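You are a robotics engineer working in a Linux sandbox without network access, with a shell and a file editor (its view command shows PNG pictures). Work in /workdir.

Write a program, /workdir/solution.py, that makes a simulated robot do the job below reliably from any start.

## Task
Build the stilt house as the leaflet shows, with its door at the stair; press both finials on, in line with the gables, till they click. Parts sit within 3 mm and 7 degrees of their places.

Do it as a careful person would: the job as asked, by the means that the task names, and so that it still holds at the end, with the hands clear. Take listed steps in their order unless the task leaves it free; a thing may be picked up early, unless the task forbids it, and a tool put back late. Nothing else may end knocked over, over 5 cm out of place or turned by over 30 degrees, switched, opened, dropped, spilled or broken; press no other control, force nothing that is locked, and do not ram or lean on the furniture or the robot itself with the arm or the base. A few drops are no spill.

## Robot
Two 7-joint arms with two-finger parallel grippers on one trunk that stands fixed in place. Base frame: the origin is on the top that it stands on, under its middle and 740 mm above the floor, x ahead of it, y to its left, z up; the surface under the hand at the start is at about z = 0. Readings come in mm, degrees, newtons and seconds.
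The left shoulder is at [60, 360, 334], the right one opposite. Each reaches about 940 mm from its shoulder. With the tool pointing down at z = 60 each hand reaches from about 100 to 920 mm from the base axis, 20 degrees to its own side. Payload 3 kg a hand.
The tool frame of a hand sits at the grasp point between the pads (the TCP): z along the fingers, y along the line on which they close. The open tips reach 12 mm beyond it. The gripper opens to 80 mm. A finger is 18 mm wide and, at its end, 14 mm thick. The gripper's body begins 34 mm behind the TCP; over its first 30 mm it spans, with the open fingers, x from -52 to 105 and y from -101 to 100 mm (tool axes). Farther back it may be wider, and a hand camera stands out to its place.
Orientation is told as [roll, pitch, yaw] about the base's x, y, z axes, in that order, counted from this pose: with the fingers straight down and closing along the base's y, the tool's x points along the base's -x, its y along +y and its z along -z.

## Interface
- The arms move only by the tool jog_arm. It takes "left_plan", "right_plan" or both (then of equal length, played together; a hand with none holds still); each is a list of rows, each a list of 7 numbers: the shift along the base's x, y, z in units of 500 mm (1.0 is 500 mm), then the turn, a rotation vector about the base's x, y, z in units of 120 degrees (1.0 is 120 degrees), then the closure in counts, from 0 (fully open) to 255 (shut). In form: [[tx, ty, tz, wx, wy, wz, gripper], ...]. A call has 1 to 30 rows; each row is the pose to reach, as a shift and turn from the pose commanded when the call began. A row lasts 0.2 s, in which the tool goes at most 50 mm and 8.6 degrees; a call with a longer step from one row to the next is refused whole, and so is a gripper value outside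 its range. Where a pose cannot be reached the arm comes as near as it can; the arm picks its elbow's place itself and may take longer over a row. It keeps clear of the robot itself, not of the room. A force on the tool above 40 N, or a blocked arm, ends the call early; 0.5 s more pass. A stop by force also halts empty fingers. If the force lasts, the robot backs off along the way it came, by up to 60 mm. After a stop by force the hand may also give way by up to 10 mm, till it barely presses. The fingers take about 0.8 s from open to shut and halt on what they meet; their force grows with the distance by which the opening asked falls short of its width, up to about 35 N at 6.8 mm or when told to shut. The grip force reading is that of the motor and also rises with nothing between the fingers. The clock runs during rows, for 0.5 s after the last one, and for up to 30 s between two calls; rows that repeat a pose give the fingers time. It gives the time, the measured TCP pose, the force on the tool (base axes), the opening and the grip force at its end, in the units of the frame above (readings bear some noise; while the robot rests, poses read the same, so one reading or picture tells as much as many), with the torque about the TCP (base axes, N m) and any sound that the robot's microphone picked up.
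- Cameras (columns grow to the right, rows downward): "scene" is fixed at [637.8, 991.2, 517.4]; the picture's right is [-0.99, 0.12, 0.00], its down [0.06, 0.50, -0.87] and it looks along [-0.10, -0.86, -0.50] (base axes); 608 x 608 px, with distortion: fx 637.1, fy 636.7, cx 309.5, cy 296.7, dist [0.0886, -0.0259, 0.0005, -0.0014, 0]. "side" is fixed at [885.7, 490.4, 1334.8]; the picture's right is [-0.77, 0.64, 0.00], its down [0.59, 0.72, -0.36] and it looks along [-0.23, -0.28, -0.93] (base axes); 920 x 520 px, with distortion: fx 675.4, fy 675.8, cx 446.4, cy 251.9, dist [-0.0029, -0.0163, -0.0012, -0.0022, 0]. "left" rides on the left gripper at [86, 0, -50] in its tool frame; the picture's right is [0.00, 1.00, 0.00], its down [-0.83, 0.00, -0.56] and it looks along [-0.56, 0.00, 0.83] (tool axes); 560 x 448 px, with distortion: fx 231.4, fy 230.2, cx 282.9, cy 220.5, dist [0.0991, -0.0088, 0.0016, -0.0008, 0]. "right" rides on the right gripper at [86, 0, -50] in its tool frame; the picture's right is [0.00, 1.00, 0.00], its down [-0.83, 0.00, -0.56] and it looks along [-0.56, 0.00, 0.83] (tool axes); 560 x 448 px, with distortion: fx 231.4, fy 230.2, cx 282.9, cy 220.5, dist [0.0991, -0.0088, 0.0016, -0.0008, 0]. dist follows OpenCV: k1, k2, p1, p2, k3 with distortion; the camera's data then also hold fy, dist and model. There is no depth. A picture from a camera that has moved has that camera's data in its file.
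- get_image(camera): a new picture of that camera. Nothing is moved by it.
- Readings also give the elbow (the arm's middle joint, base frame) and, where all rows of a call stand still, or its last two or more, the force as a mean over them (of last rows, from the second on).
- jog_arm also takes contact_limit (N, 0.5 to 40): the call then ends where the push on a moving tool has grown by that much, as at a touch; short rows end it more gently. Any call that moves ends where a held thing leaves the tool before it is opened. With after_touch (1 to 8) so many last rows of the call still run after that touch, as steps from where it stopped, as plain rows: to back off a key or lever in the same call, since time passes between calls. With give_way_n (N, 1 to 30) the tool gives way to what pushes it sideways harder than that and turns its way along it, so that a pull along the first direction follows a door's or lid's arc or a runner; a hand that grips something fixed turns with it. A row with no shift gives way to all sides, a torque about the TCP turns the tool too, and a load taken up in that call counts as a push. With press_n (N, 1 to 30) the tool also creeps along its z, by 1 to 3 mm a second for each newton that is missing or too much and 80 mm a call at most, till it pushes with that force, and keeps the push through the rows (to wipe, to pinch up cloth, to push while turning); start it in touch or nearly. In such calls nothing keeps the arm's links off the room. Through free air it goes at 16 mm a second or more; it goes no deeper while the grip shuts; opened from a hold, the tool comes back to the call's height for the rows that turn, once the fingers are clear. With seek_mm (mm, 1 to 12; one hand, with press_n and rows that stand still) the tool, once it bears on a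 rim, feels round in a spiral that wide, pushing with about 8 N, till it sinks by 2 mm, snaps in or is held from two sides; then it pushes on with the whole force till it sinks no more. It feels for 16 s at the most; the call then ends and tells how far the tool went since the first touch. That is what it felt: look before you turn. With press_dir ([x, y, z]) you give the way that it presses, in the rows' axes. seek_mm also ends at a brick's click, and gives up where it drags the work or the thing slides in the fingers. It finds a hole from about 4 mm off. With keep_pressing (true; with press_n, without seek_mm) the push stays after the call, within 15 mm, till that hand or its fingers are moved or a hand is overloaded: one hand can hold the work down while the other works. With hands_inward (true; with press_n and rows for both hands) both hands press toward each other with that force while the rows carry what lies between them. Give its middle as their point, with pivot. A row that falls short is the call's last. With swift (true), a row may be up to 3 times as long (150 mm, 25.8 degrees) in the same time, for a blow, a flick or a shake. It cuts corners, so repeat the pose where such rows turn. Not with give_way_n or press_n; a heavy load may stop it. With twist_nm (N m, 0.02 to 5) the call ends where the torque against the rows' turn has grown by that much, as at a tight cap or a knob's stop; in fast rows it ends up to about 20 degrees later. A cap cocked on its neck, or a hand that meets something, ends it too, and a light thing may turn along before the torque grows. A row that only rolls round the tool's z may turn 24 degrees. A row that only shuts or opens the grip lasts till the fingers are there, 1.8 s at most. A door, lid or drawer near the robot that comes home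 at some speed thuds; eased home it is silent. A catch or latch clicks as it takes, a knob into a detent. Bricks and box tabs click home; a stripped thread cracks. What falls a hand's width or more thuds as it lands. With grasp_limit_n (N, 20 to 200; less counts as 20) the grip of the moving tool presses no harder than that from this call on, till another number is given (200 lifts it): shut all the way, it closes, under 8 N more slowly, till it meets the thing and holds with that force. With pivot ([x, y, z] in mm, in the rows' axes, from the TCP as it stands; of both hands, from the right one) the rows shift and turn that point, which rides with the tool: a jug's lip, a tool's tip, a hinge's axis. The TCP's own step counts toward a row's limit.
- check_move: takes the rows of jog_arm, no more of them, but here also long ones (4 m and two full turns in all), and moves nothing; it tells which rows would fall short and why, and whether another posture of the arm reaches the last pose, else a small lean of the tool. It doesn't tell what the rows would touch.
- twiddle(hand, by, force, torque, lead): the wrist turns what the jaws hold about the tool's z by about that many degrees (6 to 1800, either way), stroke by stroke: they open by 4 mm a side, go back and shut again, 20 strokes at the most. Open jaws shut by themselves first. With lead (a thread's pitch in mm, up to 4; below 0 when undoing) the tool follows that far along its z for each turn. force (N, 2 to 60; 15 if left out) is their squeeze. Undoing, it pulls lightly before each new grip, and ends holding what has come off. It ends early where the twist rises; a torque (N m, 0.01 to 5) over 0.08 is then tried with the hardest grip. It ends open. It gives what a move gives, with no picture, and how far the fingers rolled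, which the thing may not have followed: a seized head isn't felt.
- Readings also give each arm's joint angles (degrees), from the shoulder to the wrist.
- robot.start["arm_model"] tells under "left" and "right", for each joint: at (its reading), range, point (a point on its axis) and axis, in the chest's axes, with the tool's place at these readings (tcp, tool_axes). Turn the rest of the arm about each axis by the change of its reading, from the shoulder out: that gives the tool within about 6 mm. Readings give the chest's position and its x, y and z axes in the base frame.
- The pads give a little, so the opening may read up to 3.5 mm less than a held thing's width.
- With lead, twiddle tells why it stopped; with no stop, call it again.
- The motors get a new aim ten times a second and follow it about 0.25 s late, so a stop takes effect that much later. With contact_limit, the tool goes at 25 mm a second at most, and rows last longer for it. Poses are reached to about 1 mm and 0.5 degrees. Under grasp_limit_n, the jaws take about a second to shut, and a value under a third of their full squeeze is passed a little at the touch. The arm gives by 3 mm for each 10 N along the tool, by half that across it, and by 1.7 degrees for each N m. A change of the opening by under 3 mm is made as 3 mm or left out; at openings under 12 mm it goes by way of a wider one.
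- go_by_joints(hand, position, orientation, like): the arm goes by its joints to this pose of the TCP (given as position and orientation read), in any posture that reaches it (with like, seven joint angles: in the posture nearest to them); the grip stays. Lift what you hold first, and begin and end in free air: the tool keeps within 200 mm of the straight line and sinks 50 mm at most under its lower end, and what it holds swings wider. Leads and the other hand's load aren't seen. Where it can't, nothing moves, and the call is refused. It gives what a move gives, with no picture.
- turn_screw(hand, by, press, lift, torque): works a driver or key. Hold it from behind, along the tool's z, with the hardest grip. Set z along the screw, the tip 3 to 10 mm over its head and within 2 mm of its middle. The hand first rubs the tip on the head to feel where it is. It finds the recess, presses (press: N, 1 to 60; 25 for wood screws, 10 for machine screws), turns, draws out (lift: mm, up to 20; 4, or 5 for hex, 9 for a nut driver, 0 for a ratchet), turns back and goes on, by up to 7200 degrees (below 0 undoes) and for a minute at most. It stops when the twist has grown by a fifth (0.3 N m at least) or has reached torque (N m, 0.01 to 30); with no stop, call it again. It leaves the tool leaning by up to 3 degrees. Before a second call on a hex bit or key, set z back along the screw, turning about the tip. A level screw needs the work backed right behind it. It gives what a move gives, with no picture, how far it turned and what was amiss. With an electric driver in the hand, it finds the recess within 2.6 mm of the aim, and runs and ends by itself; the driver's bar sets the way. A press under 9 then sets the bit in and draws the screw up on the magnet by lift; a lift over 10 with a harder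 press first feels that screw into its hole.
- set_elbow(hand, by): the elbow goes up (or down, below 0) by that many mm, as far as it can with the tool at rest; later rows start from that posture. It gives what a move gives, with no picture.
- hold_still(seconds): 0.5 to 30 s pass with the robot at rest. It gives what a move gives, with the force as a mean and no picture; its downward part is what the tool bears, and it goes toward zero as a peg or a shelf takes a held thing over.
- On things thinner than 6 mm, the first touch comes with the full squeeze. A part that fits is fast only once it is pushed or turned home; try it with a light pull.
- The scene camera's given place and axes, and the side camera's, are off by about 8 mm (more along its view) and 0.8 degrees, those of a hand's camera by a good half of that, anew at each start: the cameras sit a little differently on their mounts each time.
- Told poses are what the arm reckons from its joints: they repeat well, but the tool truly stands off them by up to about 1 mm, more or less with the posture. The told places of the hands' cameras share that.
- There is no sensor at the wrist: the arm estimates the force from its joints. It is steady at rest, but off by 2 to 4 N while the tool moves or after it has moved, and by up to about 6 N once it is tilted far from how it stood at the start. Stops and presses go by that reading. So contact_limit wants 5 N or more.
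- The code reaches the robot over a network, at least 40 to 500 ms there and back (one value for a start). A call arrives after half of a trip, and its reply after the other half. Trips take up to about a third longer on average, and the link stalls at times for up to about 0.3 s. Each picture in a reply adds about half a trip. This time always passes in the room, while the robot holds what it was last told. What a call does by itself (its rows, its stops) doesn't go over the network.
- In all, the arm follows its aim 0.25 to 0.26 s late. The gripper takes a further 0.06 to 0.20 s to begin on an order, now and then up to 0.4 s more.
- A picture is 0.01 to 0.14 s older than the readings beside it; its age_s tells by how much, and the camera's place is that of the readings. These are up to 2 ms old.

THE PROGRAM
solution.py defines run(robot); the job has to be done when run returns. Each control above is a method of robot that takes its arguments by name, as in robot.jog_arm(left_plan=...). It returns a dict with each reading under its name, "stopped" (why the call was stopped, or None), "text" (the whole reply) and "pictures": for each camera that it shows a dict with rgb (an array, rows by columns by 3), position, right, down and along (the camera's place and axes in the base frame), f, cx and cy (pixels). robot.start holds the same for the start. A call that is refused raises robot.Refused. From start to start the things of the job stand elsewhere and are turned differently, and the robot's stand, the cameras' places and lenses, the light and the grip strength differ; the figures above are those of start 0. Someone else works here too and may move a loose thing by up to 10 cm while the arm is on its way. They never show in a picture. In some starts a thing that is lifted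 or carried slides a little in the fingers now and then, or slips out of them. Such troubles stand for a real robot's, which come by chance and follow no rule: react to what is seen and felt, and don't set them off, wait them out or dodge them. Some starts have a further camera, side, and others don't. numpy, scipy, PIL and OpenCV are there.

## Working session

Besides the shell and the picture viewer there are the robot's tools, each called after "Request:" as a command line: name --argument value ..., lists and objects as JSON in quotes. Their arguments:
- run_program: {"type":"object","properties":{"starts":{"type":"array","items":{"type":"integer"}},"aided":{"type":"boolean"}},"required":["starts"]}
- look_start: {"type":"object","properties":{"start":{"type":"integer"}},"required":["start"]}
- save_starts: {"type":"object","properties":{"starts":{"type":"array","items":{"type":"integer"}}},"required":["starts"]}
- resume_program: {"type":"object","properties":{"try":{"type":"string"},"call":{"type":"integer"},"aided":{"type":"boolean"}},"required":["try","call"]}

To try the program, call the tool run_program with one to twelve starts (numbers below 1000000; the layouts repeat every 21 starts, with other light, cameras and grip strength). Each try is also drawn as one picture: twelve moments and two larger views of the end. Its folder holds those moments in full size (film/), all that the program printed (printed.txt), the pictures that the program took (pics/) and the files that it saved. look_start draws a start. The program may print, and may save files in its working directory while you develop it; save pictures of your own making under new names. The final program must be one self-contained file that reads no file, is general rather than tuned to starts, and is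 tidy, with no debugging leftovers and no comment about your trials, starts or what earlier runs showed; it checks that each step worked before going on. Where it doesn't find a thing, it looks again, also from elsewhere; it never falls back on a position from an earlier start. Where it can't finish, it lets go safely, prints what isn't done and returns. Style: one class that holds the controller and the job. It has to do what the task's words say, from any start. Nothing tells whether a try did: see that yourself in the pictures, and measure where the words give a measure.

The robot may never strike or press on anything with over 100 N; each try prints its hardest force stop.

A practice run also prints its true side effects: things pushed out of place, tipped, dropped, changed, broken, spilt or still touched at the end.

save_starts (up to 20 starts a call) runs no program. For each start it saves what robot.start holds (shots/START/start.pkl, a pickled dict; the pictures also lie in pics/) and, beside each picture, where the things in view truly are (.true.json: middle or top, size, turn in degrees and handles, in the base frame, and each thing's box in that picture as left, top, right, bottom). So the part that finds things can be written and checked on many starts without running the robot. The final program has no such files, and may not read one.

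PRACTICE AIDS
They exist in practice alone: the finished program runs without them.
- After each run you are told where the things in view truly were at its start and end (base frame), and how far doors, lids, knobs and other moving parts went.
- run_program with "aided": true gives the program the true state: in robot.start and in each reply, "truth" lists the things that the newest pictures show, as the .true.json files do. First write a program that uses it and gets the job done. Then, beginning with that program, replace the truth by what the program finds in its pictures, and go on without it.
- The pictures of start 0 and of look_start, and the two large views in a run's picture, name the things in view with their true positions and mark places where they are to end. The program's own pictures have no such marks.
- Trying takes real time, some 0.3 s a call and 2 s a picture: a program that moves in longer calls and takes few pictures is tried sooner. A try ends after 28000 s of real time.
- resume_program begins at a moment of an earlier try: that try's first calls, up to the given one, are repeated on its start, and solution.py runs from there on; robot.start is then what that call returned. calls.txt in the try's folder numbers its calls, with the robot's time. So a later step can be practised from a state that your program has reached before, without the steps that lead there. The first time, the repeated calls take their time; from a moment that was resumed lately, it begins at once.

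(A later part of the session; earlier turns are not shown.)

```bash
cd /workdir && df -h . | tail -1 && python - <<'E'
p='/workdir/src/p6_search.py'; s=open(p).read()
i=s.index('    def search(self'); j=s.index('    def merit(self')
s=s[:i]+'''    def narrow_down(self, shape, poses, views, things, spread):
        """The few best of many poses, after trying others about them within a shrinking spread."""
        depths = [self.depths(view, things) for view in views]
        for level, count, scale in ((0, 30, 1), (0, 20, 0.6), (0, 12, 0.35), (1, 8, 0.17), (1, 4, 0)):
            if len(poses):
                scores = np.concatenate([self.scores(shape, part, views, depths, level)
                                         for part in np.array_split(poses, len(poses) // 500 + 1)])
                poses = self.best_poses(shape, poses, scores, count)
            if len(poses) and scale:
                poses = np.vstack([poses, self.scattered(np.repeat(poses, 40, 0), spread * scale)])
        return poses

    def scattered(self, poses, spread):
        changes = self.random.normal(size=(len(poses), 6)) @ spread.T
        return self.moved(poses, changes[:, :3], changes[:, 3:])

'''+s[j:]
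i=s.index('    def find(self')
s=s[:i]+'''    def find(self, kind, views, rests, allowed=None, tries=1500):
        """The best thing of a kind that the views show and that is not known yet, with its merit."""
        shape, best, best_merit = self.shapes[kind], None, 0
        poses = np.vstack([self.guesses(shape, rests, view, tries) for view in views])
        poses = poses[(allowed or self.on_table)(poses[:, :3] @ np.append(shape.middle, 1))]
        spread = self.spread((7, 7, 0), (0, 0, min(20, 500 / shape.radius)))
        for pose in self.narrow_down(shape, poses, views, self.things, spread):
            thing = self.make_thing(kind, pose)
            self.fit(views, [([thing], self.on_level(3, 6))], reaches=(3, 2, 2, 1.5))
            merit = 0 if self.clashes(thing) else self.merit(thing, views)
            if merit > best_merit:
                best, best_merit = thing, merit
        return best, best_merit

'''
open(p,'w').write(s)
p='/workdir/src/p4_motion.py'; s=open(p).read()
s=s.replace('''    def check_hold(self, arm):
        pass
''','''    def check_hold(self, arm):
        if arm.load and arm.opening < arm.width - 3.5:
            arm.load.lost, kind, arm.load = True, arm.load.kind, None
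            raise RuntimeError(f"the {kind} has left the fingers")
''')
open(p,'w').write(s)
p='/workdir/src/p3_arm.py'; s=open(p).read()
s=s.replace("load=None, grasp=None)","load=None, grasp=None, width=0)")
open(p,'w').write(s)
p='/workdir/src/p5_views.py'; s=open(p).read()
s=s.replace("pose=pose, seat=None)","pose=pose, seat=None, lost=False)")
open(p,'w').write(s)
E
cat > src/p90_stock.py <<'E'
    # ------------------------------------------------------------------ taking stock

    def look_from(self, arm, target, distance, heading, dip):
        """A view of a point from there, or None if the hand does not get there."""
        tool = self.view_pose(target, distance, heading, dip)
        if self.stance(arm, tool) and self.try_travel(arm, tool):
            return self.look(arm)
        return None

    def look_over(self, hand):
        """Views from high up of a hand's side of the table."""
        views = [self.look_from(self.arms[hand], *outlook) for outlook in self.OUTLOOKS[hand]]
        return [view for view in views if view]

    def first_rests(self, kind):
        """How a part is laid out for the job."""
        heights = {"stilt": 6, "gable": 16, "window wall": 16, "door wall": 16, "finial": 8}
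        return self.pose([(0, 0, heights.get(kind, 0))], (0, 90 * (kind == "finial"), 0))

    def discover(self, kind, views):
        thing, merit = self.find(kind, views, self.first_rests(kind), tries=2500)
        if merit < 0.2:
            raise RuntimeError(f"no {kind} is seen")
        self.things.append(thing)
        return thing

    def calibrate(self, views, things, reaches):
        """Finds how both cameras sit on their mounts from things that many views share."""
        for view in views:
            view.play = 0.3
        groups = [([thing], self.on_level(4, 4)) for thing in things]
        self.fit(views, groups, reaches, eyes=list(self.arms.values()))

    def tell_walls_apart(self, views):
        """Swaps the two walls if the views suit that better."""
        walls = [thing for thing in self.things if thing.kind in ("window wall", "door wall")]
        merits = []
        for _ in range(2):
            walls[0].pose, walls[1].pose = walls[1].pose, walls[0].pose
            merits.append(sum(self.merit(wall, views) for wall in walls))
        if merits[0] > merits[1]:
            walls[0].pose, walls[1].pose = walls[1].pose, walls[0].pose

    def take_stock(self):
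        """Finds the board, the leaflet and all parts, and calibrates both cameras on them."""
        sides = {hand: self.look_over(hand) for hand in ("right", "left")}
        views = sides["right"] + sides["left"]
        self.board = self.discover("board", views)
        self.calibrate(views, [self.board], (10, 7, 5, 3, 2, 2))
        self.discover("leaflet", views)
        for kind in ("roof", "floor"):
            self.discover(kind, sides["left"])
        for kind in ("window wall", "door wall", "gable", "gable") + ("stilt",) * 4:
            thing = self.discover(kind, sides["right"])
            self.things.append(self.make_thing(self.RACKS[kind != "stilt"], thing.pose))
        self.tell_walls_apart(sides["right"])
        for kind in ("jar", "finial", "finial", "stair"):
            self.discover(kind, sides["left"])
        for arm in self.arms.values():
            side = np.sign(arm.points[0, 1])
            near = (self.look_from(arm, self.middle(self.board), 240, -side * heading, dip)
                    for heading, dip in ((160, 75), (80, 55), (0, 70)))
            views += [view for view in near if view]
            self.park(arm)
        parts = [thing for thing in self.things if thing.kind not in (*self.RACKS, "leaflet")]
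        self.calibrate(views, parts, (4, 3, 2, 1.5, 1.5))

E
cat > src/p91_handle.py <<'E'
    # ------------------------------------------------------------------ picking and placing

    def house(self):
        return [self.board] + [thing for thing in self.things if thing.seat]

    def glide(self, arm, goal, step=ROW_SHIFT, **options):
        return self.jog(arm, self.line(arm.tool, goal, step), **options)

    def confirm(self, thing, views):
        """Measures a lying part anew; it counts as lost if the views do not show it there."""
        turn = 0 if thing.kind == "jar" else 6
        self.fit(views, [([thing], self.on_level(3, turn))], (8, 6, 4, 3, 2, 1.5, 1.5))
        thing.lost = self.merit(thing, views) < 0.3
        if thing.lost:
            raise RuntimeError(f"the {thing.kind} is not where it was")

    def pick(self, thing, plan):
        arm = plan.arm
        self.set_opening(arm, plan.pick.low.opening)
        self.travel(arm, plan.pick.top.tool)
        self.confirm(thing, [self.look(arm)])
        rise = plan.pick.top.tool[2, 3] - plan.pick.low.tool[2, 3]
        tool = thing.pose @ inv(plan.grasp.pose)
        self.glide(arm, self.raised(tool, rise))
        if not self.glide(arm, tool, 10, contact_limit=9):
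            raise RuntimeError(f"the hand meets something on its way to the {thing.kind}")
        self.set_opening(arm, 0)
        arm.load, arm.grasp, arm.width = thing, inv(arm.tool) @ thing.pose, plan.grasp.width
        self.check_hold(arm)
        self.glide(arm, self.raised(tool, 15), 5)
        self.glide(arm, self.raised(tool, rise), 20)

    def both_views(self, arm):
        """A view of each hand, and the house measured anew as the working hand sees it."""
        views = [self.look(arm), self.look(self.other(arm))]
        views[0].play, views[1].play = 0.15, 1.0
        self.fit(views, [(self.house(), self.spread((1.5, 1.5, 0.4), (0.02, 0.02, 0.5)))], (5, 3, 2))
        return views

    def measure_load(self, arm, base):
        """Measures how a part sits in the fingers, and where the part that is to bear it is."""
        views, load = self.both_views(arm), arm.load
        groups = [([load], self.spread((2, 0.5, 2), (0.7, 3, 0.7), arm.tool)),
                  ([base], self.spread((0.4, 0.4, 0.3), (0.1, 0.1, 0.3)))]
        if base is not self.board:
            groups.append((self.without(self.house(), [base]), self.spread(0.2, 0.05)))
        self.fit(views, groups, (5, 3, 2, 1.5, 1.5))
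        arm.grasp = inv(arm.tool) @ load.pose
        return self.merit(load, views)

    def lower(self, arm, goal, entry):
        """Lowers a held part into its place. Tells how far above it the part has stopped."""
        tool = goal @ inv(arm.grasp)
        self.glide(arm, self.raised(tool, entry + 2), 5)
        self.glide(arm, self.raised(tool, -0.8), 1.5, contact_limit=8)
        return arm.tool[2, 3] - tool[2, 3]

    def release(self, arm, access):
        rise = access.top.tool[2, 3] - access.low.tool[2, 3]
        arm.load = None
        self.set_opening(arm, access.low.opening)
        self.glide(arm, self.raised(arm.tool, 12), 6)
        self.glide(arm, self.raised(arm.tool, rise - 12), 20)

    def place(self, thing, plan, seat, twin):
        arm = plan.arm
        self.travel(arm, plan.place.top.tool)
        self.measure_load(arm, seat.base)
        self.glide(arm, self.raised(seat.base.pose @ seat.pose @ twin @ inv(arm.grasp), seat.entry + 7), 15)
        self.measure_load(arm, seat.base)
        goal = seat.base.pose @ seat.pose @ twin
        for offset in [(0, 0), *self.oval(0, 0, 1.1, 6), *self.oval(0, 0, 2.2, 10)]:
            if self.lower(arm, self.moved(goal, (*offset, 0)), seat.entry) < 0.35 * seat.entry:
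                break
        else:
            raise RuntimeError(f"the {thing.kind} does not go in")
        self.release(arm, plan.place)
        thing.pose = thing.pose @ inv(twin)

    def check_seat(self, arm, thing, seat):
        """Looks whether a part that was let go sits in its place."""
        views = self.both_views(arm)
        thing.pose = seat.base.pose @ seat.pose
        turn = 0 if thing.kind == "jar" else 3
        self.fit(views, [([thing], self.spread(1.5, (2, 2, turn)))], (4, 3, 2, 1.5, 1.5))
        shift, turn = self.difference(seat.base.pose @ seat.pose, thing.pose)
        return self.merit(thing, views) > 0.3 and norm(shift) < 2.3 and norm(turn) < 5

E
cat > src/p92_job.py <<'E'
    # ------------------------------------------------------------------ the job

    def seats(self):
        """The leaflet's steps: each part, what bears it, its place there, and how deep it goes in."""
        steps = [("stilt", "board", (x, y, 6), 0, 12) for y in (44, 2) for x in (-44, 44)]
        steps += [("floor", "board", (0, 23, 66), 0, 11),
                  ("window wall", "floor", (0, 35.5, 8), 0, 8),
                  ("door wall", "floor", (0, -35.5, 8), 0, 8),
                  ("gable", "floor", (-59.5, 0, 8), 90, 8), ("gable", "floor", (59.5, 0, 8), 90, 8),
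                  ("jar", "board", (47, -62, 14), 0, 5), ("stair", "board", (0, -53.5, 14), 0, 5),
                  ("roof", "floor", (0, 0, 40.3), 0, 12),
                  ("finial", "roof", (-57, 0, 82), 0, 8), ("finial", "roof", (57, 0, 82), 0, 8)]
        return [Record(kind=kind, base=self.of_kind(base)[0], entry=entry,
                       pose=self.pose(place, (0, 0, yaw))) for kind, base, place, yaw, entry in steps]

    def of_kind(self, kind):
        return [thing for thing in self.things if thing.kind == kind]

    def fill(self, seat):
        things = [thing for thing in self.of_kind(seat.kind) if not thing.seat]
        for thing in sorted(things, key=lambda each: -each.pose[0, 3]):
            twins = thing.shape.twins
            if seat.kind == "finial":
                twins = [self.spun(yaw) for yaw in range(0, 360, 20)]
            arms = sorted(self.arms.values(), key=lambda arm: -arm.points[0, 1] * thing.pose[1, 3])
            goals = [seat.base.pose @ seat.pose @ twin for twin in twins]
            plan = self.plan_move(thing, goals, arms)
            if plan:
                break
        else:
            raise RuntimeError(f"no grip is found for the {seat.kind}")
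        held = {"load": thing, "grasp": plan.grasp.pose, "opening": plan.grasp.width}
        hover = self.changed(plan.place.low, tool=self.raised(plan.place.low.tool, seat.entry + 7), **held)
        self.post_watcher(self.changed(thing, pose=hover.tool @ hover.grasp),
                          [hover, plan.place.top, plan.pick.low, plan.pick.top])
        self.pick(thing, plan)
        self.place(thing, plan, seat, twins[plan.index])
        self.check_seat(plan.arm, thing, seat)
        thing.seat = seat

    def build(self):
        self.take_stock()
        for seat in self.seats():
            self.fill(seat)
        for arm in self.arms.values():
            self.park(arm)


def run(robot):
    StiltHouseBuilder(robot).build()
E
python - <<'E'
p='/workdir/src/p0_head.py'; s=open(p).read()
s=s.replace('''    TRAVEL_GAP''','''    # Whence each hand looks over its side: the point aimed at, distance, heading and dip.
    OUTLOOKS = {"right": [((500, -170, 0), 400, 10, 72), ((520, -170, 0), 400, 90, 65),
                          ((490, -130, 0), 420, 160, 58)],
                "left": [((580, 430, 0), 400, 0, 75), ((600, 450, 0), 400, -70, 80),
                         ((520, 200, 0), 420, -90, 70), ((320, 430, 0), 420, -170, 62),
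                         ((330, 130, 50), 420, -160, 60)]}
    TRAVEL_GAP''')
open(p,'w').write(s)
E
cat > dev/harness.py <<'E'


# ================= dev harness =================
import pickle, time, os, sys, traceback
np.set_printoptions(precision=1, suppress=True, linewidth=200)
class Rec:
    def __init__(s, robot): s.r = robot; s.start = robot.start; s.n = 0; s.f = open('replay.pkl', 'wb'); s.last = None; s.dump('start', {}, robot.start); s.Refused = robot.Refused; s.clock = 0
    def dump(s, name, kw, rep):
        rep = dict(rep); rep['pictures'] = {k: dict(p, rgb=cv2.imencode('.png', p['rgb'])[1]) for k, p in (rep.get('pictures') or {}).items()}
        pickle.dump((name, kw, rep), s.f); s.f.flush()
    def __getattr__(s, name):
        def call(**kw):
            rep = getattr(s.r, name)(**kw); s.n += 1; s.dump(name, kw, rep); s.last = rep; s.clock = rep.get('clock', s.clock)
            if name != 'get_image':
                extra = [l for l in rep['text'].split('\n') if 'sound' in l or 'heard' in l or 'out of reach' in l]
                if rep.get('stopped') or extra: print(f'   [{s.n}] {name} stopped={str(rep.get("stopped"))[:150]}', *[e[:150] for e in extra])
            return rep
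        return call
B = StiltHouseBuilder
def wrap(name, after=None, before=None):
    if not hasattr(B, name): return
    f = getattr(B, name)
    def g(s, *a, **k):
        c = before(s, *a, **k) if before else None
        r = f(s, *a, **k)
        if after: after(s, r, c, *a, **k)
        return r
    setattr(B, name, g)
def dd(s, a, b): return '%s %s' % s.difference(a, b)
def _merit(s, r, c, *a, **k): s.m = r
wrap('merit', _merit)
exec(open('/workdir/dev/logs.py').read())
def checkpoint(s, tag):
    st = dict(things=[dict(vars(t), shape=None, seat=t.seat and t.seat.number) for t in s.things],
              arms={h: {k: getattr(a, k) for k in ('eye', 'sightings', 'bias', 'white', 'closure')} for h, a in s.arms.items()}, start={k: v for k, v in s.start0.items() if k != 'pictures'})
    pickle.dump(st, open(f'cp_{tag}.pkl', 'wb'))
def restore(robot, path):
    st = pickle.load(open(path, 'rb')); live = robot.start; robot.start = st['start']; s = B(robot); s.start0 = st['start']
    for h, a in s.arms.items(): vars(a).update(st['arms'][h])
    s.things = [Record(**dict(t, shape=s.shapes[t['kind']])) for t in st['things']]; s.board = s.of_kind('board')[0]
    s.note_readings(robot.hold_still(seconds=0.5))
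    for a in s.arms.values(): s.look(a)
    return s
_seats = B.seats
def seats(s):
    L = _seats(s)
    for k, x in enumerate(L): x.number = k
    for t in s.things:
        if isinstance(t.seat, int): t.seat = L[t.seat]
    return [x for x in L if not any(t.seat is x for t in s.things)][:globals().get('LIMIT', 99)]
B.seats = seats
def run(robot):
    robot = Rec(robot) if not hasattr(robot, 'replaying') else robot; t0 = time.time()
    if globals().get('RESUME'):
        s = restore(robot, RESUME); s.take_stock = lambda: None
    else:
        s = B(robot); s.start0 = robot.start
    globals()['S'] = s
    try: (globals().get('MAIN') or B.build)(s)
    except Exception: print(traceback.format_exc()[-700:])
    print(f'END clock {robot.clock:.0f} cpu {time.process_time():.0f} real {time.time() - t0:.0f} calls {robot.n}')
E
sed -i 's/seat=t.seat and t.seat.number/seat=t.seat.number if t.seat else None/' dev/harness.py
cat > dev/logs.py <<'E'
def _fill(s, seat, *a, **k): checkpoint(s, f'{s.robot.n}'); print(f'== {seat.kind} {seat.number} @call {s.robot.n} t={s.robot.clock:.0f}')
wrap('fill', before=_fill)
wrap('find', lambda s, r, c, kind, *a, **k: print(f'{kind[:6]} {r[1]:.2f}', r[0] and s.middle(r[0]).round().astype(int), end='; '))
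wrap('take_stock', lambda s, r, c: print('\neyes', *[dd(s, np.eye(4), a.eye) for a in s.arms.values()]))
wrap('plan_move', lambda s, r, c, t, *a, **k: print(' plan', r and f'{r.arm.name} c{r.grasp.cost:.0f} lean {s.lean(r.pick.low.tool,(0,0,-1)):.0f}/{s.lean(r.place.low.tool,(0,0,-1)):.0f} open {r.pick.low.opening:.0f}/{r.place.low.opening:.0f}'))
wrap('confirm', lambda s, r, c, t, *a: print(f' confirm m{s.m:.2f}', dd(s, c, t.pose)), lambda s, t, *a: t.pose)
wrap('pick', lambda s, r, c, t, p: print(f' picked w{p.arm.opening:.1f}'))
wrap('measure_load', lambda s, r, c, arm, base: print(f' [{s.robot.n}] load m{s.m:.2f}', dd(s, c[0], arm.grasp), 'base', dd(s, c[1], base.pose)), lambda s, arm, base: (arm.grasp, base.pose))
wrap('lower', lambda s, r, c, arm, goal, *a: print(f' lower {r:.1f} F', arm.force, 'off', s.difference(goal, arm.tool @ arm.grasp)[0]))
wrap('check_seat', lambda s, r, c, arm, t, seat: print(f' [{s.robot.n}] seat {r} m{s.m:.2f}', dd(s, seat.pose, inv(seat.base.pose) @ t.pose)))
E
cat > dev/build.sh <<'E'
#!/bin/bash
# build.sh final | dev ["extra python"]
cd /workdir
cat $(ls src/p*.py | LC_ALL=C sort) > solution.py
if [ "$1" != final ]; then cat dev/harness.py >> solution.py; echo -e "$2" >> solution.py; fi
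python -c "import solution"
E
chmod +x dev/build.sh; sed -i 's/goal, step=ROW_SHIFT, \*\*options/goal, step=ROW_SHIFT, **options/' src/p91_handle.py; dev/build.sh dev "LIMIT=9"; ls src
```

```text
/dev/vda        252G  2.0G   80G   3% /
p0_head.py
p1_geometry.py
p2_shapes.py
p3_arm.py
p4_motion.py
p5_views.py
p6_search.py
p7_room.py
p8_plan.py
p90_stock.py
p91_handle.py
p92_job.py
```

Request:
run_program --starts '[0]'

```text
start 0: the program crashed; ended at 72 s after 30 calls; force stops 0; side effects: none; picture: runs/009_start0/film.png
truly, at the start (base frame, mm): garden board middle [557.0, 97.0, 9.0], turned -162.0 degrees; stilt middle [592.0, -245.0, 42.0], turned 90.0 degrees; stilt middle [544.0, -245.0, 42.0], turned 90.0 degrees; stilt middle [496.0, -245.0, 42.0], turned 90.0 degrees; stilt middle [448.0, -245.0, 42.0], turned 90.0 degrees; house floor middle [618.0, 347.0, 18.0], turned 59.0 degrees; window wall middle [558.0, -110.0, 37.0], turned 90.0 degrees; door wall middle [613.0, -110.0, 37.0], turned 90.0 degrees; gable middle [503.0, -110.0, 58.0], turned 90.0 degrees; gable middle [448.0, -110.0, 58.0], turned 90.0 degrees; tiled stair middle [703.0, 481.0, 29.0], turned 53.0 degrees; model jar middle [622.0, 570.0, 17.0], turned -62.0 degrees; house roof middle [447.0, 314.0, 45.0], turned 90.0 degrees; crossed finial middle [426.0, 436.0, 8.0], turned -115.0 degrees; crossed finial middle [316.0, 353.0, 8.0], turned 172.0 degrees; leaflet middle [224.0, 53.0, 133.0], turned 102.0 degrees
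truly, at the end (base frame, mm): garden board middle [557.0, 97.0, 9.0], turned -162.0 degrees; stilt middle [592.0, -245.0, 42.0], turned 90.0 degrees; stilt middle [544.0, -245.0, 42.0], turned 90.0 degrees; stilt middle [496.0, -245.0, 42.0], turned 90.0 degrees; stilt middle [448.0, -245.0, 42.0], turned 90.0 degrees; house floor middle [618.0, 347.0, 18.0], turned 59.0 degrees; window wall middle [558.0, -110.0, 37.0], turned 90.0 degrees; door wall middle [613.0, -110.0, 37.0], turned 90.0 degrees; gable middle [503.0, -110.0, 58.0], turned 90.0 degrees; gable middle [448.0, -110.0, 58.0], turned 90.0 degrees; tiled stair middle [703.0, 481.0, 29.0], turned 53.0 degrees; model jar middle [622.0, 570.0, 17.0], turned -62.0 degrees; house roof middle [447.0, 314.0, 45.0], turned 90.0 degrees; crossed finial middle [426.0, 436.0, 8.0], turned -115.0 degrees; crossed finial middle [316.0, 353.0, 8.0], turned 172.0 degrees
board 0.44 [555  96   8]; leafle 0.42 [226  52 133]; roof 0.86 [447 314  44]; floor 0.87 [618 347  17]; window 0.45 [ 559 -110   37]; door w 0.43 [ 613 -110   37]; gable 0.65 [ 504 -111   58]; gable 0.58 [ 448 -111   58]; stilt 0.44 [ 545 -245   42]; stilt 0.45 [ 497 -246   41]; stilt 0.37 [ 593 -245   42]; stilt 0.39 [ 449 -246   41]; jar 0.71 [622 570  16]; finial 0.73 [426 435   8]; finial 0.62 [316 352   8]; stair 0.80 [703 481  28]; 
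eyes [1.4 0.8 5.6] [-0.3  0.1 -0.5] [ 1.5 -0.5  0.6] [-0.2 -0.1  0.5]
Traceback (most recent call last):
  File "solution.py", line 1462, in run
    try: (globals().get('MAIN') or B.build)(s)
         ~~~~~~~~~~~~~~~~~~~~~~~~~~~~~~~~~~^^^
  File "solution.py", line 1397, in build
    self.fill(seat)
    ~~~~~~~~~^^^^^^
  File "solution.py", line 1427, in g
    c = before(s, *a, **k) if before else None
        ~~~~~~^^^^^^^^^^^^
  File "<string>", line 1, in _fill
TypeError: unsupported format string passed to function.__format__

Traceback (most recent call last):
  File "solution.py", line 1464, in run
    print(f'END clock {robot.clock:.0f} cpu {time.process_time():.0f} real {time.time() - t0:.0f} calls {robot.n}')
                      ^^^^^^^^^^^^^^^^^
TypeError: unsupported format string passed to function.__format__
```

```bash
cd /workdir; ls; wc -l src/*; cat dev/build.sh; cat dev/harness.py; cat dev/logs.py
```

```text
dev
pics
runs
shots
solution.py
src
start0
v
   52 src/p0_head.py
   74 src/p1_geometry.py
  226 src/p2_shapes.py
  124 src/p3_arm.py
   55 src/p4_motion.py
  223 src/p5_views.py
  179 src/p6_search.py
  139 src/p7_room.py
  126 src/p8_plan.py
   67 src/p90_stock.py
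   88 src/p91_handle.py
   50 src/p92_job.py
 1403 total
#!/bin/bash
# build.sh final | dev ["extra python"]
cd /workdir
cat $(ls src/p*.py | LC_ALL=C sort) > solution.py
if [ "$1" != final ]; then cat dev/harness.py >> solution.py; echo -e "$2" >> solution.py; fi
python -c "import solution"


# ================= dev harness =================
import pickle, time, os, sys, traceback
np.set_printoptions(precision=1, suppress=True, linewidth=200)
class Rec:
    def __init__(s, robot): s.r = robot; s.start = robot.start; s.n = 0; s.f = open('replay.pkl', 'wb'); s.last = None; s.dump('start', {}, robot.start); s.Refused = robot.Refused; s.clock = 0
    def dump(s, name, kw, rep):
        rep = dict(rep); rep['pictures'] = {k: dict(p, rgb=cv2.imencode('.png', p['rgb'])[1]) for k, p in (rep.get('pictures') or {}).items()}
        pickle.dump((name, kw, rep), s.f); s.f.flush()
    def __getattr__(s, name):
        def call(**kw):
            rep = getattr(s.r, name)(**kw); s.n += 1; s.dump(name, kw, rep); s.last = rep; s.clock = rep.get('clock', s.clock)
            if name != 'get_image':
                extra = [l for l in rep['text'].split('\n') if 'sound' in l or 'heard' in l or 'out of reach' in l]
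                if rep.get('stopped') or extra: print(f'   [{s.n}] {name} stopped={str(rep.get("stopped"))[:150]}', *[e[:150] for e in extra])
            return rep
        return call
B = StiltHouseBuilder
def wrap(name, after=None, before=None):
    if not hasattr(B, name): return
    f = getattr(B, name)
    def g(s, *a, **k):
        c = before(s, *a, **k) if before else None
        r = f(s, *a, **k)
        if after: after(s, r, c, *a, **k)
        return r
    setattr(B, name, g)
def dd(s, a, b): return '%s %s' % s.difference(a, b)
def _merit(s, r, c, *a, **k): s.m = r
wrap('merit', _merit)
exec(open('/workdir/dev/logs.py').read())
def checkpoint(s, tag):
    st = dict(things=[dict(vars(t), shape=None, seat=t.seat.number if t.seat else None) for t in s.things],
              arms={h: {k: getattr(a, k) for k in ('eye', 'sightings', 'bias', 'white', 'closure')} for h, a in s.arms.items()}, start={k: v for k, v in s.start0.items() if k != 'pictures'})
    pickle.dump(st, open(f'cp_{tag}.pkl', 'wb'))
def restore(robot, path):
    st = pickle.load(open(path, 'rb')); live = robot.start; robot.start = st['start']; s = B(robot); s.start0 = st['start']
    for h, a in s.arms.items(): vars(a).update(st['arms'][h])
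    s.things = [Record(**dict(t, shape=s.shapes[t['kind']])) for t in st['things']]; s.board = s.of_kind('board')[0]
    s.note_readings(robot.hold_still(seconds=0.5))
    for a in s.arms.values(): s.look(a)
    return s
_seats = B.seats
def seats(s):
    L = _seats(s)
    for k, x in enumerate(L): x.number = k
    for t in s.things:
        if isinstance(t.seat, int): t.seat = L[t.seat]
    return [x for x in L if not any(t.seat is x for t in s.things)][:globals().get('LIMIT', 99)]
B.seats = seats
def run(robot):
    robot = Rec(robot) if not hasattr(robot, 'replaying') else robot; t0 = time.time()
    if globals().get('RESUME'):
        s = restore(robot, RESUME); s.take_stock = lambda: None
    else:
        s = B(robot); s.start0 = robot.start
    globals()['S'] = s
    try: (globals().get('MAIN') or B.build)(s)
    except Exception: print(traceback.format_exc()[-700:])
    print(f'END clock {robot.clock:.0f} cpu {time.process_time():.0f} real {time.time() - t0:.0f} calls {robot.n}')
def _fill(s, seat, *a, **k): checkpoint(s, f'{s.robot.n}'); print(f'== {seat.kind} {seat.number} @call {s.robot.n} t={s.robot.clock:.0f}')
wrap('fill', before=_fill)
wrap('find', lambda s, r, c, kind, *a, **k: print(f'{kind[:6]} {r[1]:.2f}', r[0] and s.middle(r[0]).round().astype(int), end='; '))
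wrap('take_stock', lambda s, r, c: print('\neyes', *[dd(s, np.eye(4), a.eye) for a in s.arms.values()]))
wrap('plan_move', lambda s, r, c, t, *a, **k: print(' plan', r and f'{r.arm.name} c{r.grasp.cost:.0f} lean {s.lean(r.pick.low.tool,(0,0,-1)):.0f}/{s.lean(r.place.low.tool,(0,0,-1)):.0f} open {r.pick.low.opening:.0f}/{r.place.low.opening:.0f}'))
wrap('confirm', lambda s, r, c, t, *a: print(f' confirm m{s.m:.2f}', dd(s, c, t.pose)), lambda s, t, *a: t.pose)
wrap('pick', lambda s, r, c, t, p: print(f' picked w{p.arm.opening:.1f}'))
wrap('measure_load', lambda s, r, c, arm, base: print(f' [{s.robot.n}] load m{s.m:.2f}', dd(s, c[0], arm.grasp), 'base', dd(s, c[1], base.pose)), lambda s, arm, base: (arm.grasp, base.pose))
wrap('lower', lambda s, r, c, arm, goal, *a: print(f' lower {r:.1f} F', arm.force, 'off', s.difference(goal, arm.tool @ arm.grasp)[0]))
wrap('check_seat', lambda s, r, c, arm, t, seat: print(f' [{s.robot.n}] seat {r} m{s.m:.2f}', dd(s, seat.pose, inv(seat.base.pose) @ t.pose)))
```

```bash
cd /workdir; cat src/p0_head* src/p1_* src/p2_*
```

```text
"""Builds the stilt house with two arms and their hand cameras.

Every part is known by its shape. Its place is found by laying that shape over the pictures;
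grips and ways are then chosen so that hands and arms stay clear of all that stands about.
Lengths are in mm, angles in degrees, and a pose is a 4 x 4 matrix in the base frame.
"""
import heapq
import itertools
from types import SimpleNamespace as Record

import cv2
import numpy as np
from numpy.linalg import inv, norm
from scipy.ndimage import maximum_filter, uniform_filter
from scipy.spatial import ConvexHull
from scipy.spatial.distance import cdist
from scipy.spatial.transform import Rotation


class StiltHouseBuilder:
    """The controller of both arms, and the job that it does."""

    HANDS = ("left", "right")
    TOOL_DOWN = np.diag([-1.0, 1.0, -1.0, 1.0])
    CAMERA_PLACE = np.array([86.0, 0.0, -50.0])
    # The ranges of hue and of saturation, where the table counts as white.
    TINTS = {"any": (0, 0, 1, 0), "grey": (-60, 300, 0, 0.14), "pale": (28, 65, 0.12, 0.33),
             "green": (80, 135, 0.2, 1), "teal": (140, 195, 0.2, 1), "red": (-12, 12, 0.4, 1),
             "brown": (8, 31, 0.28, 0.8), "tan": (30, 39.5, 0.3, 0.55), "yellow": (38.5, 52, 0.36, 1)}
    COLOURS = list(TINTS)
    DEPTH_GRID = 4
    RACKS = ("stilt rack", "wall rack")
    # Whence each hand looks over its side: the point aimed at, distance, heading and dip.
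    OUTLOOKS = {"right": [((500, -170, 0), 400, 10, 72), ((520, -170, 0), 400, 90, 65),
                          ((490, -130, 0), 420, 160, 58)],
                "left": [((580, 430, 0), 400, 0, 75), ((600, 450, 0), 400, -70, 80),
                         ((520, 200, 0), 420, -90, 70), ((320, 430, 0), 420, -170, 62),
                         ((330, 130, 50), 420, -160, 60)]}
    TRAVEL_GAP = 14.0
    FULL_OPENING = 80.0
    ROW_SHIFT, ROW_TURN = 45.0, 8.0

    def __init__(self, robot):
        self.robot = robot
        self.random = np.random.default_rng(0)
        self.shapes = self.make_shapes()
        self.arms = {hand: self.make_arm(hand) for hand in self.HANDS}
        self.feet = self.foot_balls()
        self.things = []
        self.board = None
        self.note_readings(robot.start)

    # ------------------------------------------------------------------ geometry

    @staticmethod
    def pose(place=(0, 0, 0), turn=(0, 0, 0)):
        """The pose with this place and this rotation vector; both may be stacks."""
        place, turn = np.broadcast_arrays(np.asarray(place, float), np.asarray(turn, float))
        result = np.zeros(place.shape[:-1] + (4, 4))
        result[..., :3, :3] = Rotation.from_rotvec(np.radians(turn)).as_matrix()
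        result[..., :3, 3] = place
        result[..., 3, 3] = 1
        return result

    @staticmethod
    def carry(pose, points):
        """Points of a pose's own frame in the outer frame."""
        return points @ pose[:3, :3].T + pose[:3, 3]

    @staticmethod
    def difference(start, end):
        """The shift and the rotation vector that lead from one pose to another."""
        turn = cv2.Rodrigues(end[:3, :3] @ start[:3, :3].T)[0].ravel()
        return end[:3, 3] - start[:3, 3], np.degrees(turn)

    @staticmethod
    def unit(vectors):
        return vectors / (norm(vectors, axis=-1, keepdims=True) + 1e-9)

    @staticmethod
    def lean(pose, axis=(0, 0, 1)):
        """The angle between a pose's z and an axis."""
        return np.degrees(np.arccos(np.clip(pose[:3, 2] @ axis, -1, 1)))

    def moved(self, pose, shift=(0, 0, 0), turn=(0, 0, 0)):
        """A pose turned about its own origin and shifted, both in the outer axes."""
        result = self.pose(turn=turn) @ pose
        result[..., :3, 3] = pose[..., :3, 3] + shift
        return result

    def raised(self, pose, height):
        return self.moved(pose, (0, 0, height))

    def spun(self, yaw):
        return self.pose(turn=(0, 0, yaw))

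    @staticmethod
    def rectangle(x, y, width, height):
        return np.array([[-1, -1], [1, -1], [1, 1], [-1, 1]]) * (width / 2, height / 2) + (x, y)

    @staticmethod
    def oval(x, y, radii, corners=16):
        angles = np.arange(corners) * 2 * np.pi / corners
        return np.column_stack([np.cos(angles), np.sin(angles)]) * radii + (x, y)

    def rounded(self, width, height, radius):
        middles = self.rectangle(0, 0, width - 2 * radius, height - 2 * radius)
        points = np.vstack([self.oval(x, y, radius) for x, y in middles])
        return points[ConvexHull(points).vertices]

    @staticmethod
    def on_plane(outline, level, axis=2):
        return np.insert(np.asarray(outline, float), axis, level, axis=1)

    def prism(self, outline, low, high, axis=2):
        return np.vstack([self.on_plane(outline, level, axis) for level in (low, high)])

    def turned(self, profile, x=0, y=0):
        """The corners of a round solid, from pairs of radius and height."""
        return np.vstack([self.on_plane(self.oval(x, y, radius), z) for radius, z in profile])

    @staticmethod
    def depth_in(planes, points):
        """How deep points lie in a convex solid; negative outside."""
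        return -(planes[:, :3] @ points.T + planes[:, 3:]).max(axis=0)

    # ------------------------------------------------------------------ the parts' shapes

    def make_shape(self, solids, paint, lines=(), step=1.5, symmetry=1, **facts):
        """Samples the edges and the skin of a union of convex solids.

        paint names the colour at a point with a normal; lines are outlines on the faces,
        each with its face's normal; facts are kept with the shape.
        """
        hulls = [ConvexHull(corners) for corners in solids]
        planes = [np.unique(hull.equations.round(4), axis=0) for hull in hulls]
        edges, skin = [], []
        for index, hull in enumerate(hulls):
            others = planes[:index] + planes[index + 1:]
            edges.append(self.outer_edges(hull, others, step))
            skin.append(self.outer_skin(hull, others, 2 * step))
        for outline, normal in lines:
            ends = np.roll(outline, -1, axis=0) if len(outline) > 2 else outline[1:]
            edges += [self.edge_samples(a, b, normal, normal, step) for a, b in zip(outline, ends)]
        edges, skin = (self.random.permutation(np.vstack(rows)) for rows in (edges, skin))
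        colours = np.array([self.COLOURS.index(paint(row[:3], row[3:])) for row in skin])
        painted = np.nonzero(colours)[0]
        ranks = [np.count_nonzero(colours[:k] == colours[k]) for k in painted]
        spots = painted[np.argsort(ranks, kind="stable")]
        corners = np.vstack(solids)
        low, high = corners.min(axis=0), corners.max(axis=0)
        return Record(planes=planes, edges=edges, skin=skin[spots], colours=colours[spots],
                      corners=corners,
                      cloud=np.float32(np.vstack([corners, edges[:, :3], skin[:, :3]]).T.copy()),
                      step=step,
                      middle=(low + high) / 2, half=(high - low) / 2,
                      radius=norm(high - low) / 2, grasps=None,
                      twins=[self.spun(360 * k / symmetry) for k in range(symmetry)], **facts)

    def edge_samples(self, start, end, normal, other_normal, step):
        """Rows of point, direction and the normals of the two faces that meet there."""
        count = max(1, round(norm(end - start) / step))
        points = start + np.outer((np.arange(count) + 0.5) / count, end - start)
        rest = np.concatenate([self.unit(end - start), normal, other_normal])
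        return np.hstack([points, np.tile(rest, (count, 1))])

    def covered(self, solids, points):
        return np.any([self.depth_in(planes, points) > 0 for planes in solids]
                      + [np.zeros(len(points), bool)], axis=0)

    def outer_edges(self, hull, others, step):
        """A solid's edges, without those that are buried or where a face goes on flat."""
        normals, rows = hull.equations[:, :3], []
        for face, neighbours in enumerate(hull.neighbors):
            for corner, other in enumerate(neighbours):
                if other > face and normals[face] @ normals[other] < 0.9999:
                    start, end = hull.points[np.delete(hull.simplices[face], corner)]
                    rows.append(self.edge_samples(start, end, normals[face], normals[other], step))
        rows = np.vstack(rows)
        points, first, second = rows[:, :3], rows[:, 6:9], rows[:, 9:]
        keep = ~(self.covered(others, points + 0.2 * first)
                 & self.covered(others, points + 0.2 * second))
        for face, other in ((first, second), (second, first)):
            beyond = points + 0.5 * self.unit(other - face * (face * other).sum(1)[:, None])
            keep &= (self.covered(others, beyond + 0.1 * face)
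                     | ~self.covered(others, beyond - 0.1 * face))
        return rows[keep]

    def outer_skin(self, hull, others, step):
        """Rows of point and normal, strewn over the free faces of a solid."""
        triangles = hull.points[hull.simplices]
        areas = norm(np.cross(*(triangles[:, k] - triangles[:, 0] for k in (1, 2))), axis=1)
        faces = self.random.choice(len(areas), int(hull.area / step ** 2), p=areas / areas.sum())
        shares = self.random.dirichlet((1, 1, 1), len(faces))
        points = np.einsum("nk,nkd->nd", shares, triangles[faces])
        normals = hull.equations[faces, :3]
        return np.hstack([points, normals])[~self.covered(others, points + 0.2 * normals)]

    def make_shapes(self):
        return {"board": self.board_shape(), "stilt": self.stilt_shape(),
                "floor": self.floor_shape(), "window wall": self.wall_shape(door=False),
                "door wall": self.wall_shape(door=True), "gable": self.gable_shape(),
                "jar": self.jar_shape(), "stair": self.stair_shape(), "roof": self.roof_shape(),
                "finial": self.finial_shape(), "leaflet": self.leaflet_shape(),
                "stilt rack": self.rack_shape(30, 30, -6, 12),
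                "wall rack": self.rack_shape(104, 55, -16, 0)}

    def rack_shape(self, length, width, low, high):
        """The piece of a rack round one part, in that part's frame."""
        solid = self.prism(self.rectangle(0, 0, length, width), low, high)
        return self.make_shape([solid], lambda *_: "pale", step=2.5)

    def on_top(self, outlines, height):
        return [(self.on_plane(outline, height), np.array([0, 0, 1.0])) for outline in outlines]

    def on_both_faces(self, outlines):
        return [(self.on_plane(outline, 2.5 * side, 1), np.array([0, side, 0.0]))
                for outline in outlines for side in (-1, 1)]

    def board_shape(self):
        holes = [self.rectangle(x, y, 12.4, 12.4) for x in (-44, 44) for y in (2, 44)]
        yard = self.oval(15.3, -60.9, (53.3, 30.5), 48)
        marks = [self.rectangle(0, -53.5, 33, 55), self.oval(47, -62, 10.4, 24)]
        marks += [np.array(pair) for pair in zip(yard, np.roll(yard, -1, axis=0))
                  if abs(pair[0][0] + pair[1][0]) > 36 or pair[0][1] < -60]

        def paint(point, normal):
            if normal[2] < 0.5:
                return "any"
            in_yard = norm((point[:2] - (15.3, -60.9)) / (53.3, 30.5)) < 1
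            return "pale" if in_yard else "green"

        return self.make_shape([self.prism(self.rounded(190, 190, 11.6), 0, 18)], paint,
                               self.on_top(holes + marks, 18), step=3, colour="green")

    def stilt_shape(self):
        solids = [self.prism(self.rectangle(0, 0, 11.8, 11.8), 0, 60),
                  self.turned([(3.4, 60), (3.4, 68), (1.7, 71)])]
        return self.make_shape(solids, lambda point, _: "brown" if point[2] < 60.1 else "any",
                               colour="brown", symmetry=4, pinches=[
                                   ((0, 0, z), axis, 12, (0, 8, 15)) for z in (50, 40, 18)
                                   for axis in np.eye(3)[:2]])

    def floor_shape(self):
        signs = list(itertools.product((-1, 1), repeat=2))
        holes = [self.oval(44 * x, 21 * y, 3.7, 12) for x, y in signs]
        holes += [self.rectangle(34 * x, 35.5 * y, 20.4, 5.4) for x, y in signs]
        holes += [self.rectangle(x, 0, 5.4, 36.4) for x in (-59.5, 59.5)]
        solids = [self.prism(self.rounded(142, 96, 3), 0, 8),
                  self.prism(self.rectangle(0, 0, 55.8, 5.8), 8, 36)]
        return self.make_shape(
            solids, lambda point, normal: "tan" if normal[2] > 0.5 and point[2] < 9 else "any",
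            self.on_top(holes, 8), step=2.5, colour="tan", symmetry=2,
            pinches=[((x, 0, 24), (0, 1, 0), 6, (0, 5)) for x in (0, -15, 15)])

    def windows(self, places):
        return [self.rectangle(x, 28, *size) for x in places for size in ((22.5, 26.6), (16, 20))]

    def wall_shape(self, door):
        places = (-36, 36) if door else (-36, 0, 36)
        outlines = self.windows(places) + [[(-56, 45.6), (56, 45.6)]]
        boards = [self.rectangle(0, 25, 111.8, 50)]
        if door:
            outlines += [[(x, 0), (x, 42)] for x in (-15.2, 15.2)] + [[(-15, 42), (15, 42)]]
            boards = [self.rectangle(x, 25, 43.9, 50) for x in (-33.95, 33.95)]
            boards.append(self.rectangle(0, 44.5, 24, 11))
        boards += [self.rectangle(x, -4, 20, 8) for x in (-34, 34)]

        def paint(point, normal):
            x, _, z = point
            framed = min(abs(x - place) for place in places) < 12 and abs(z - 28) < 14
            framed |= door and abs(x) < 16
            return "any" if framed or abs(normal[1]) < 0.5 or not 0 < z < 45 else "teal"

        return self.make_shape([self.prism(board, -2.5, 2.5, 1) for board in boards], paint,
                               self.on_both_faces(outlines), step=2, colour="teal", symmetry=2,
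                               pinches=[((x, 0, 42), (0, 1, 0), 5, (0,))
                                        for x in (0, -18, 18, -45, 45)])

    def gable_shape(self):
        outline = [(-38.9, 0), (38.9, 0), (38.9, 50), (3, 93), (-3, 93), (-38.9, 50)]
        boards = [outline, self.rectangle(0, -4, 36, 8)]
        outlines = self.windows([0]) + [[(-39, 46.8), (39, 46.8)], [(-36, 52), (36, 52)]]

        def paint(point, normal):
            x, _, z = point
            framed = abs(x) < 12 and abs(z - 28) < 14
            return "any" if framed or abs(normal[1]) < 0.5 or not 0 < z < 46 else "yellow"

        return self.make_shape([self.prism(board, -2.5, 2.5, 1) for board in boards], paint,
                               self.on_both_faces(outlines), step=2, colour="yellow", symmetry=2,
                               pinches=[((0, 0, z), (0, 1, 0), 5, (0,)) for z in (70, 78)])

    def jar_shape(self):
        profiles = ([(9.6, 0), (9.6, 5)], [(9.6, 5), (14.5, 16), (14.5, 23.5), (9.1, 30)],
                    [(9.1, 30), (10.6, 33)])
        return self.make_shape([self.turned(profile) for profile in profiles],
                               lambda _, normal: "brown" if abs(normal[2]) < 0.9 else "any",
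                               self.on_top([self.oval(0, 0, 8)], 33), colour="brown", symmetry=24,
                               pinches=[((0, 0, 20), (x, y, 0), 29, (0, 5))
                                        for x, y in self.oval(0, 0, 1, 24)[:12]])

    def stair_shape(self):
        heights = 15 + 10.5 * np.arange(5)
        solids = [self.prism(self.rectangle(0, 10.8 * (k - 2), 32, 10.8), 0, height)
                  for k, height in enumerate(heights)]
        return self.make_shape(solids, lambda _, normal: "grey" if normal[1] > -0.5 else "any",
                               colour="grey", pinches=[((0, y, z), (1, 0, 0), 32, (0, 6))
                                                       for y, z in ((8, 36), (0, 28), (16, 46))])

    def roof_shape(self):
        solids = [self.prism([(-8, 60.8), (8, 60.8), (8, 82), (-8, 82)], -71, 71, 0)]
        for side in (-1, 1):
            slope = [(59.1 * side, 0), (53.9 * side, 0), (0, 64.1), (0, 70.3)]
            solids += [self.prism(slope, -71, 71, 0),
                       self.turned([(3, 82), (3, 88), (1.8, 90)], 57 * side)]

        def paint(point, normal):
            return "red" if point[2] < 82.1 and normal[2] > -0.1 else "any"

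        return self.make_shape(solids, paint, step=2.5, colour="red", symmetry=2,
                               pinches=[((x, 0, 76), (0, 1, 0), 16, (0, 4)) for x in (0, -20, 20)])

    def finial_shape(self):
        solids = [self.prism(self.rectangle(0, 0, 16, 16), 0, 12)]
        for side in (-1, 1):
            along = np.array([side * np.sin(np.radians(35.5)), np.cos(np.radians(35.5))])
            across = np.array([along[1], -along[0]])
            arm = [(0, 17.6) + along * a + across * b for a in (-8.5, 18.85) for b in (-2.25, 2.25)]
            solids.append(self.prism(arm, -2, 2, 0))
        socket = (self.on_plane(self.oval(0, 0, 3.15, 12), 0), np.array([0, 0, -1.0]))
        return self.make_shape(solids, lambda *_: "yellow", [socket], step=1, colour="yellow",
                               symmetry=2, pinches=[((0, 0, 11), axis, 16, (3, 6, 9, 12.5))
                                                    for axis in np.eye(3)[:2]])

    def leaflet_shape(self):
        solids = [self.prism([(-96, 0), (96, 0), (-55, 264), (-60, 264)], -210, 210, 1)]
        face = self.pose((96, 0, 0), (0, -29.8, 0)) @ self.pose(turn=(69.3, 69.3, 69.3))
        prints = [("red", 127, 56, 24), ("red", -25, 64, 12), ("red", 153, 149, 10),
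                  ("green", -150, 228, 16), ("green", -50, 208, 14), ("green", -152, 116, 14),
                  ("green", 50, 206, 12), ("green", 152, 204, 10)]

        def paint(point, normal):
            place = self.carry(inv(face), point)[:2]
            gap, colour = min((norm(place - (x, y)) - size, tint) for tint, x, y, size in prints)
            facing = normal @ face[:3, 2] > 0.9
            return colour if facing and gap < 0 else "grey" if facing and gap > 40 else "any"

        outlines = [self.rectangle(127, 47.5, 68, 69), self.rectangle(127.5, 56.5, 53, 43)]
        lines = [(self.carry(face, self.on_plane(outline, 0)), face[:3, 2]) for outline in outlines]
        return self.make_shape(solids, paint, lines, step=4, colour="red")
```

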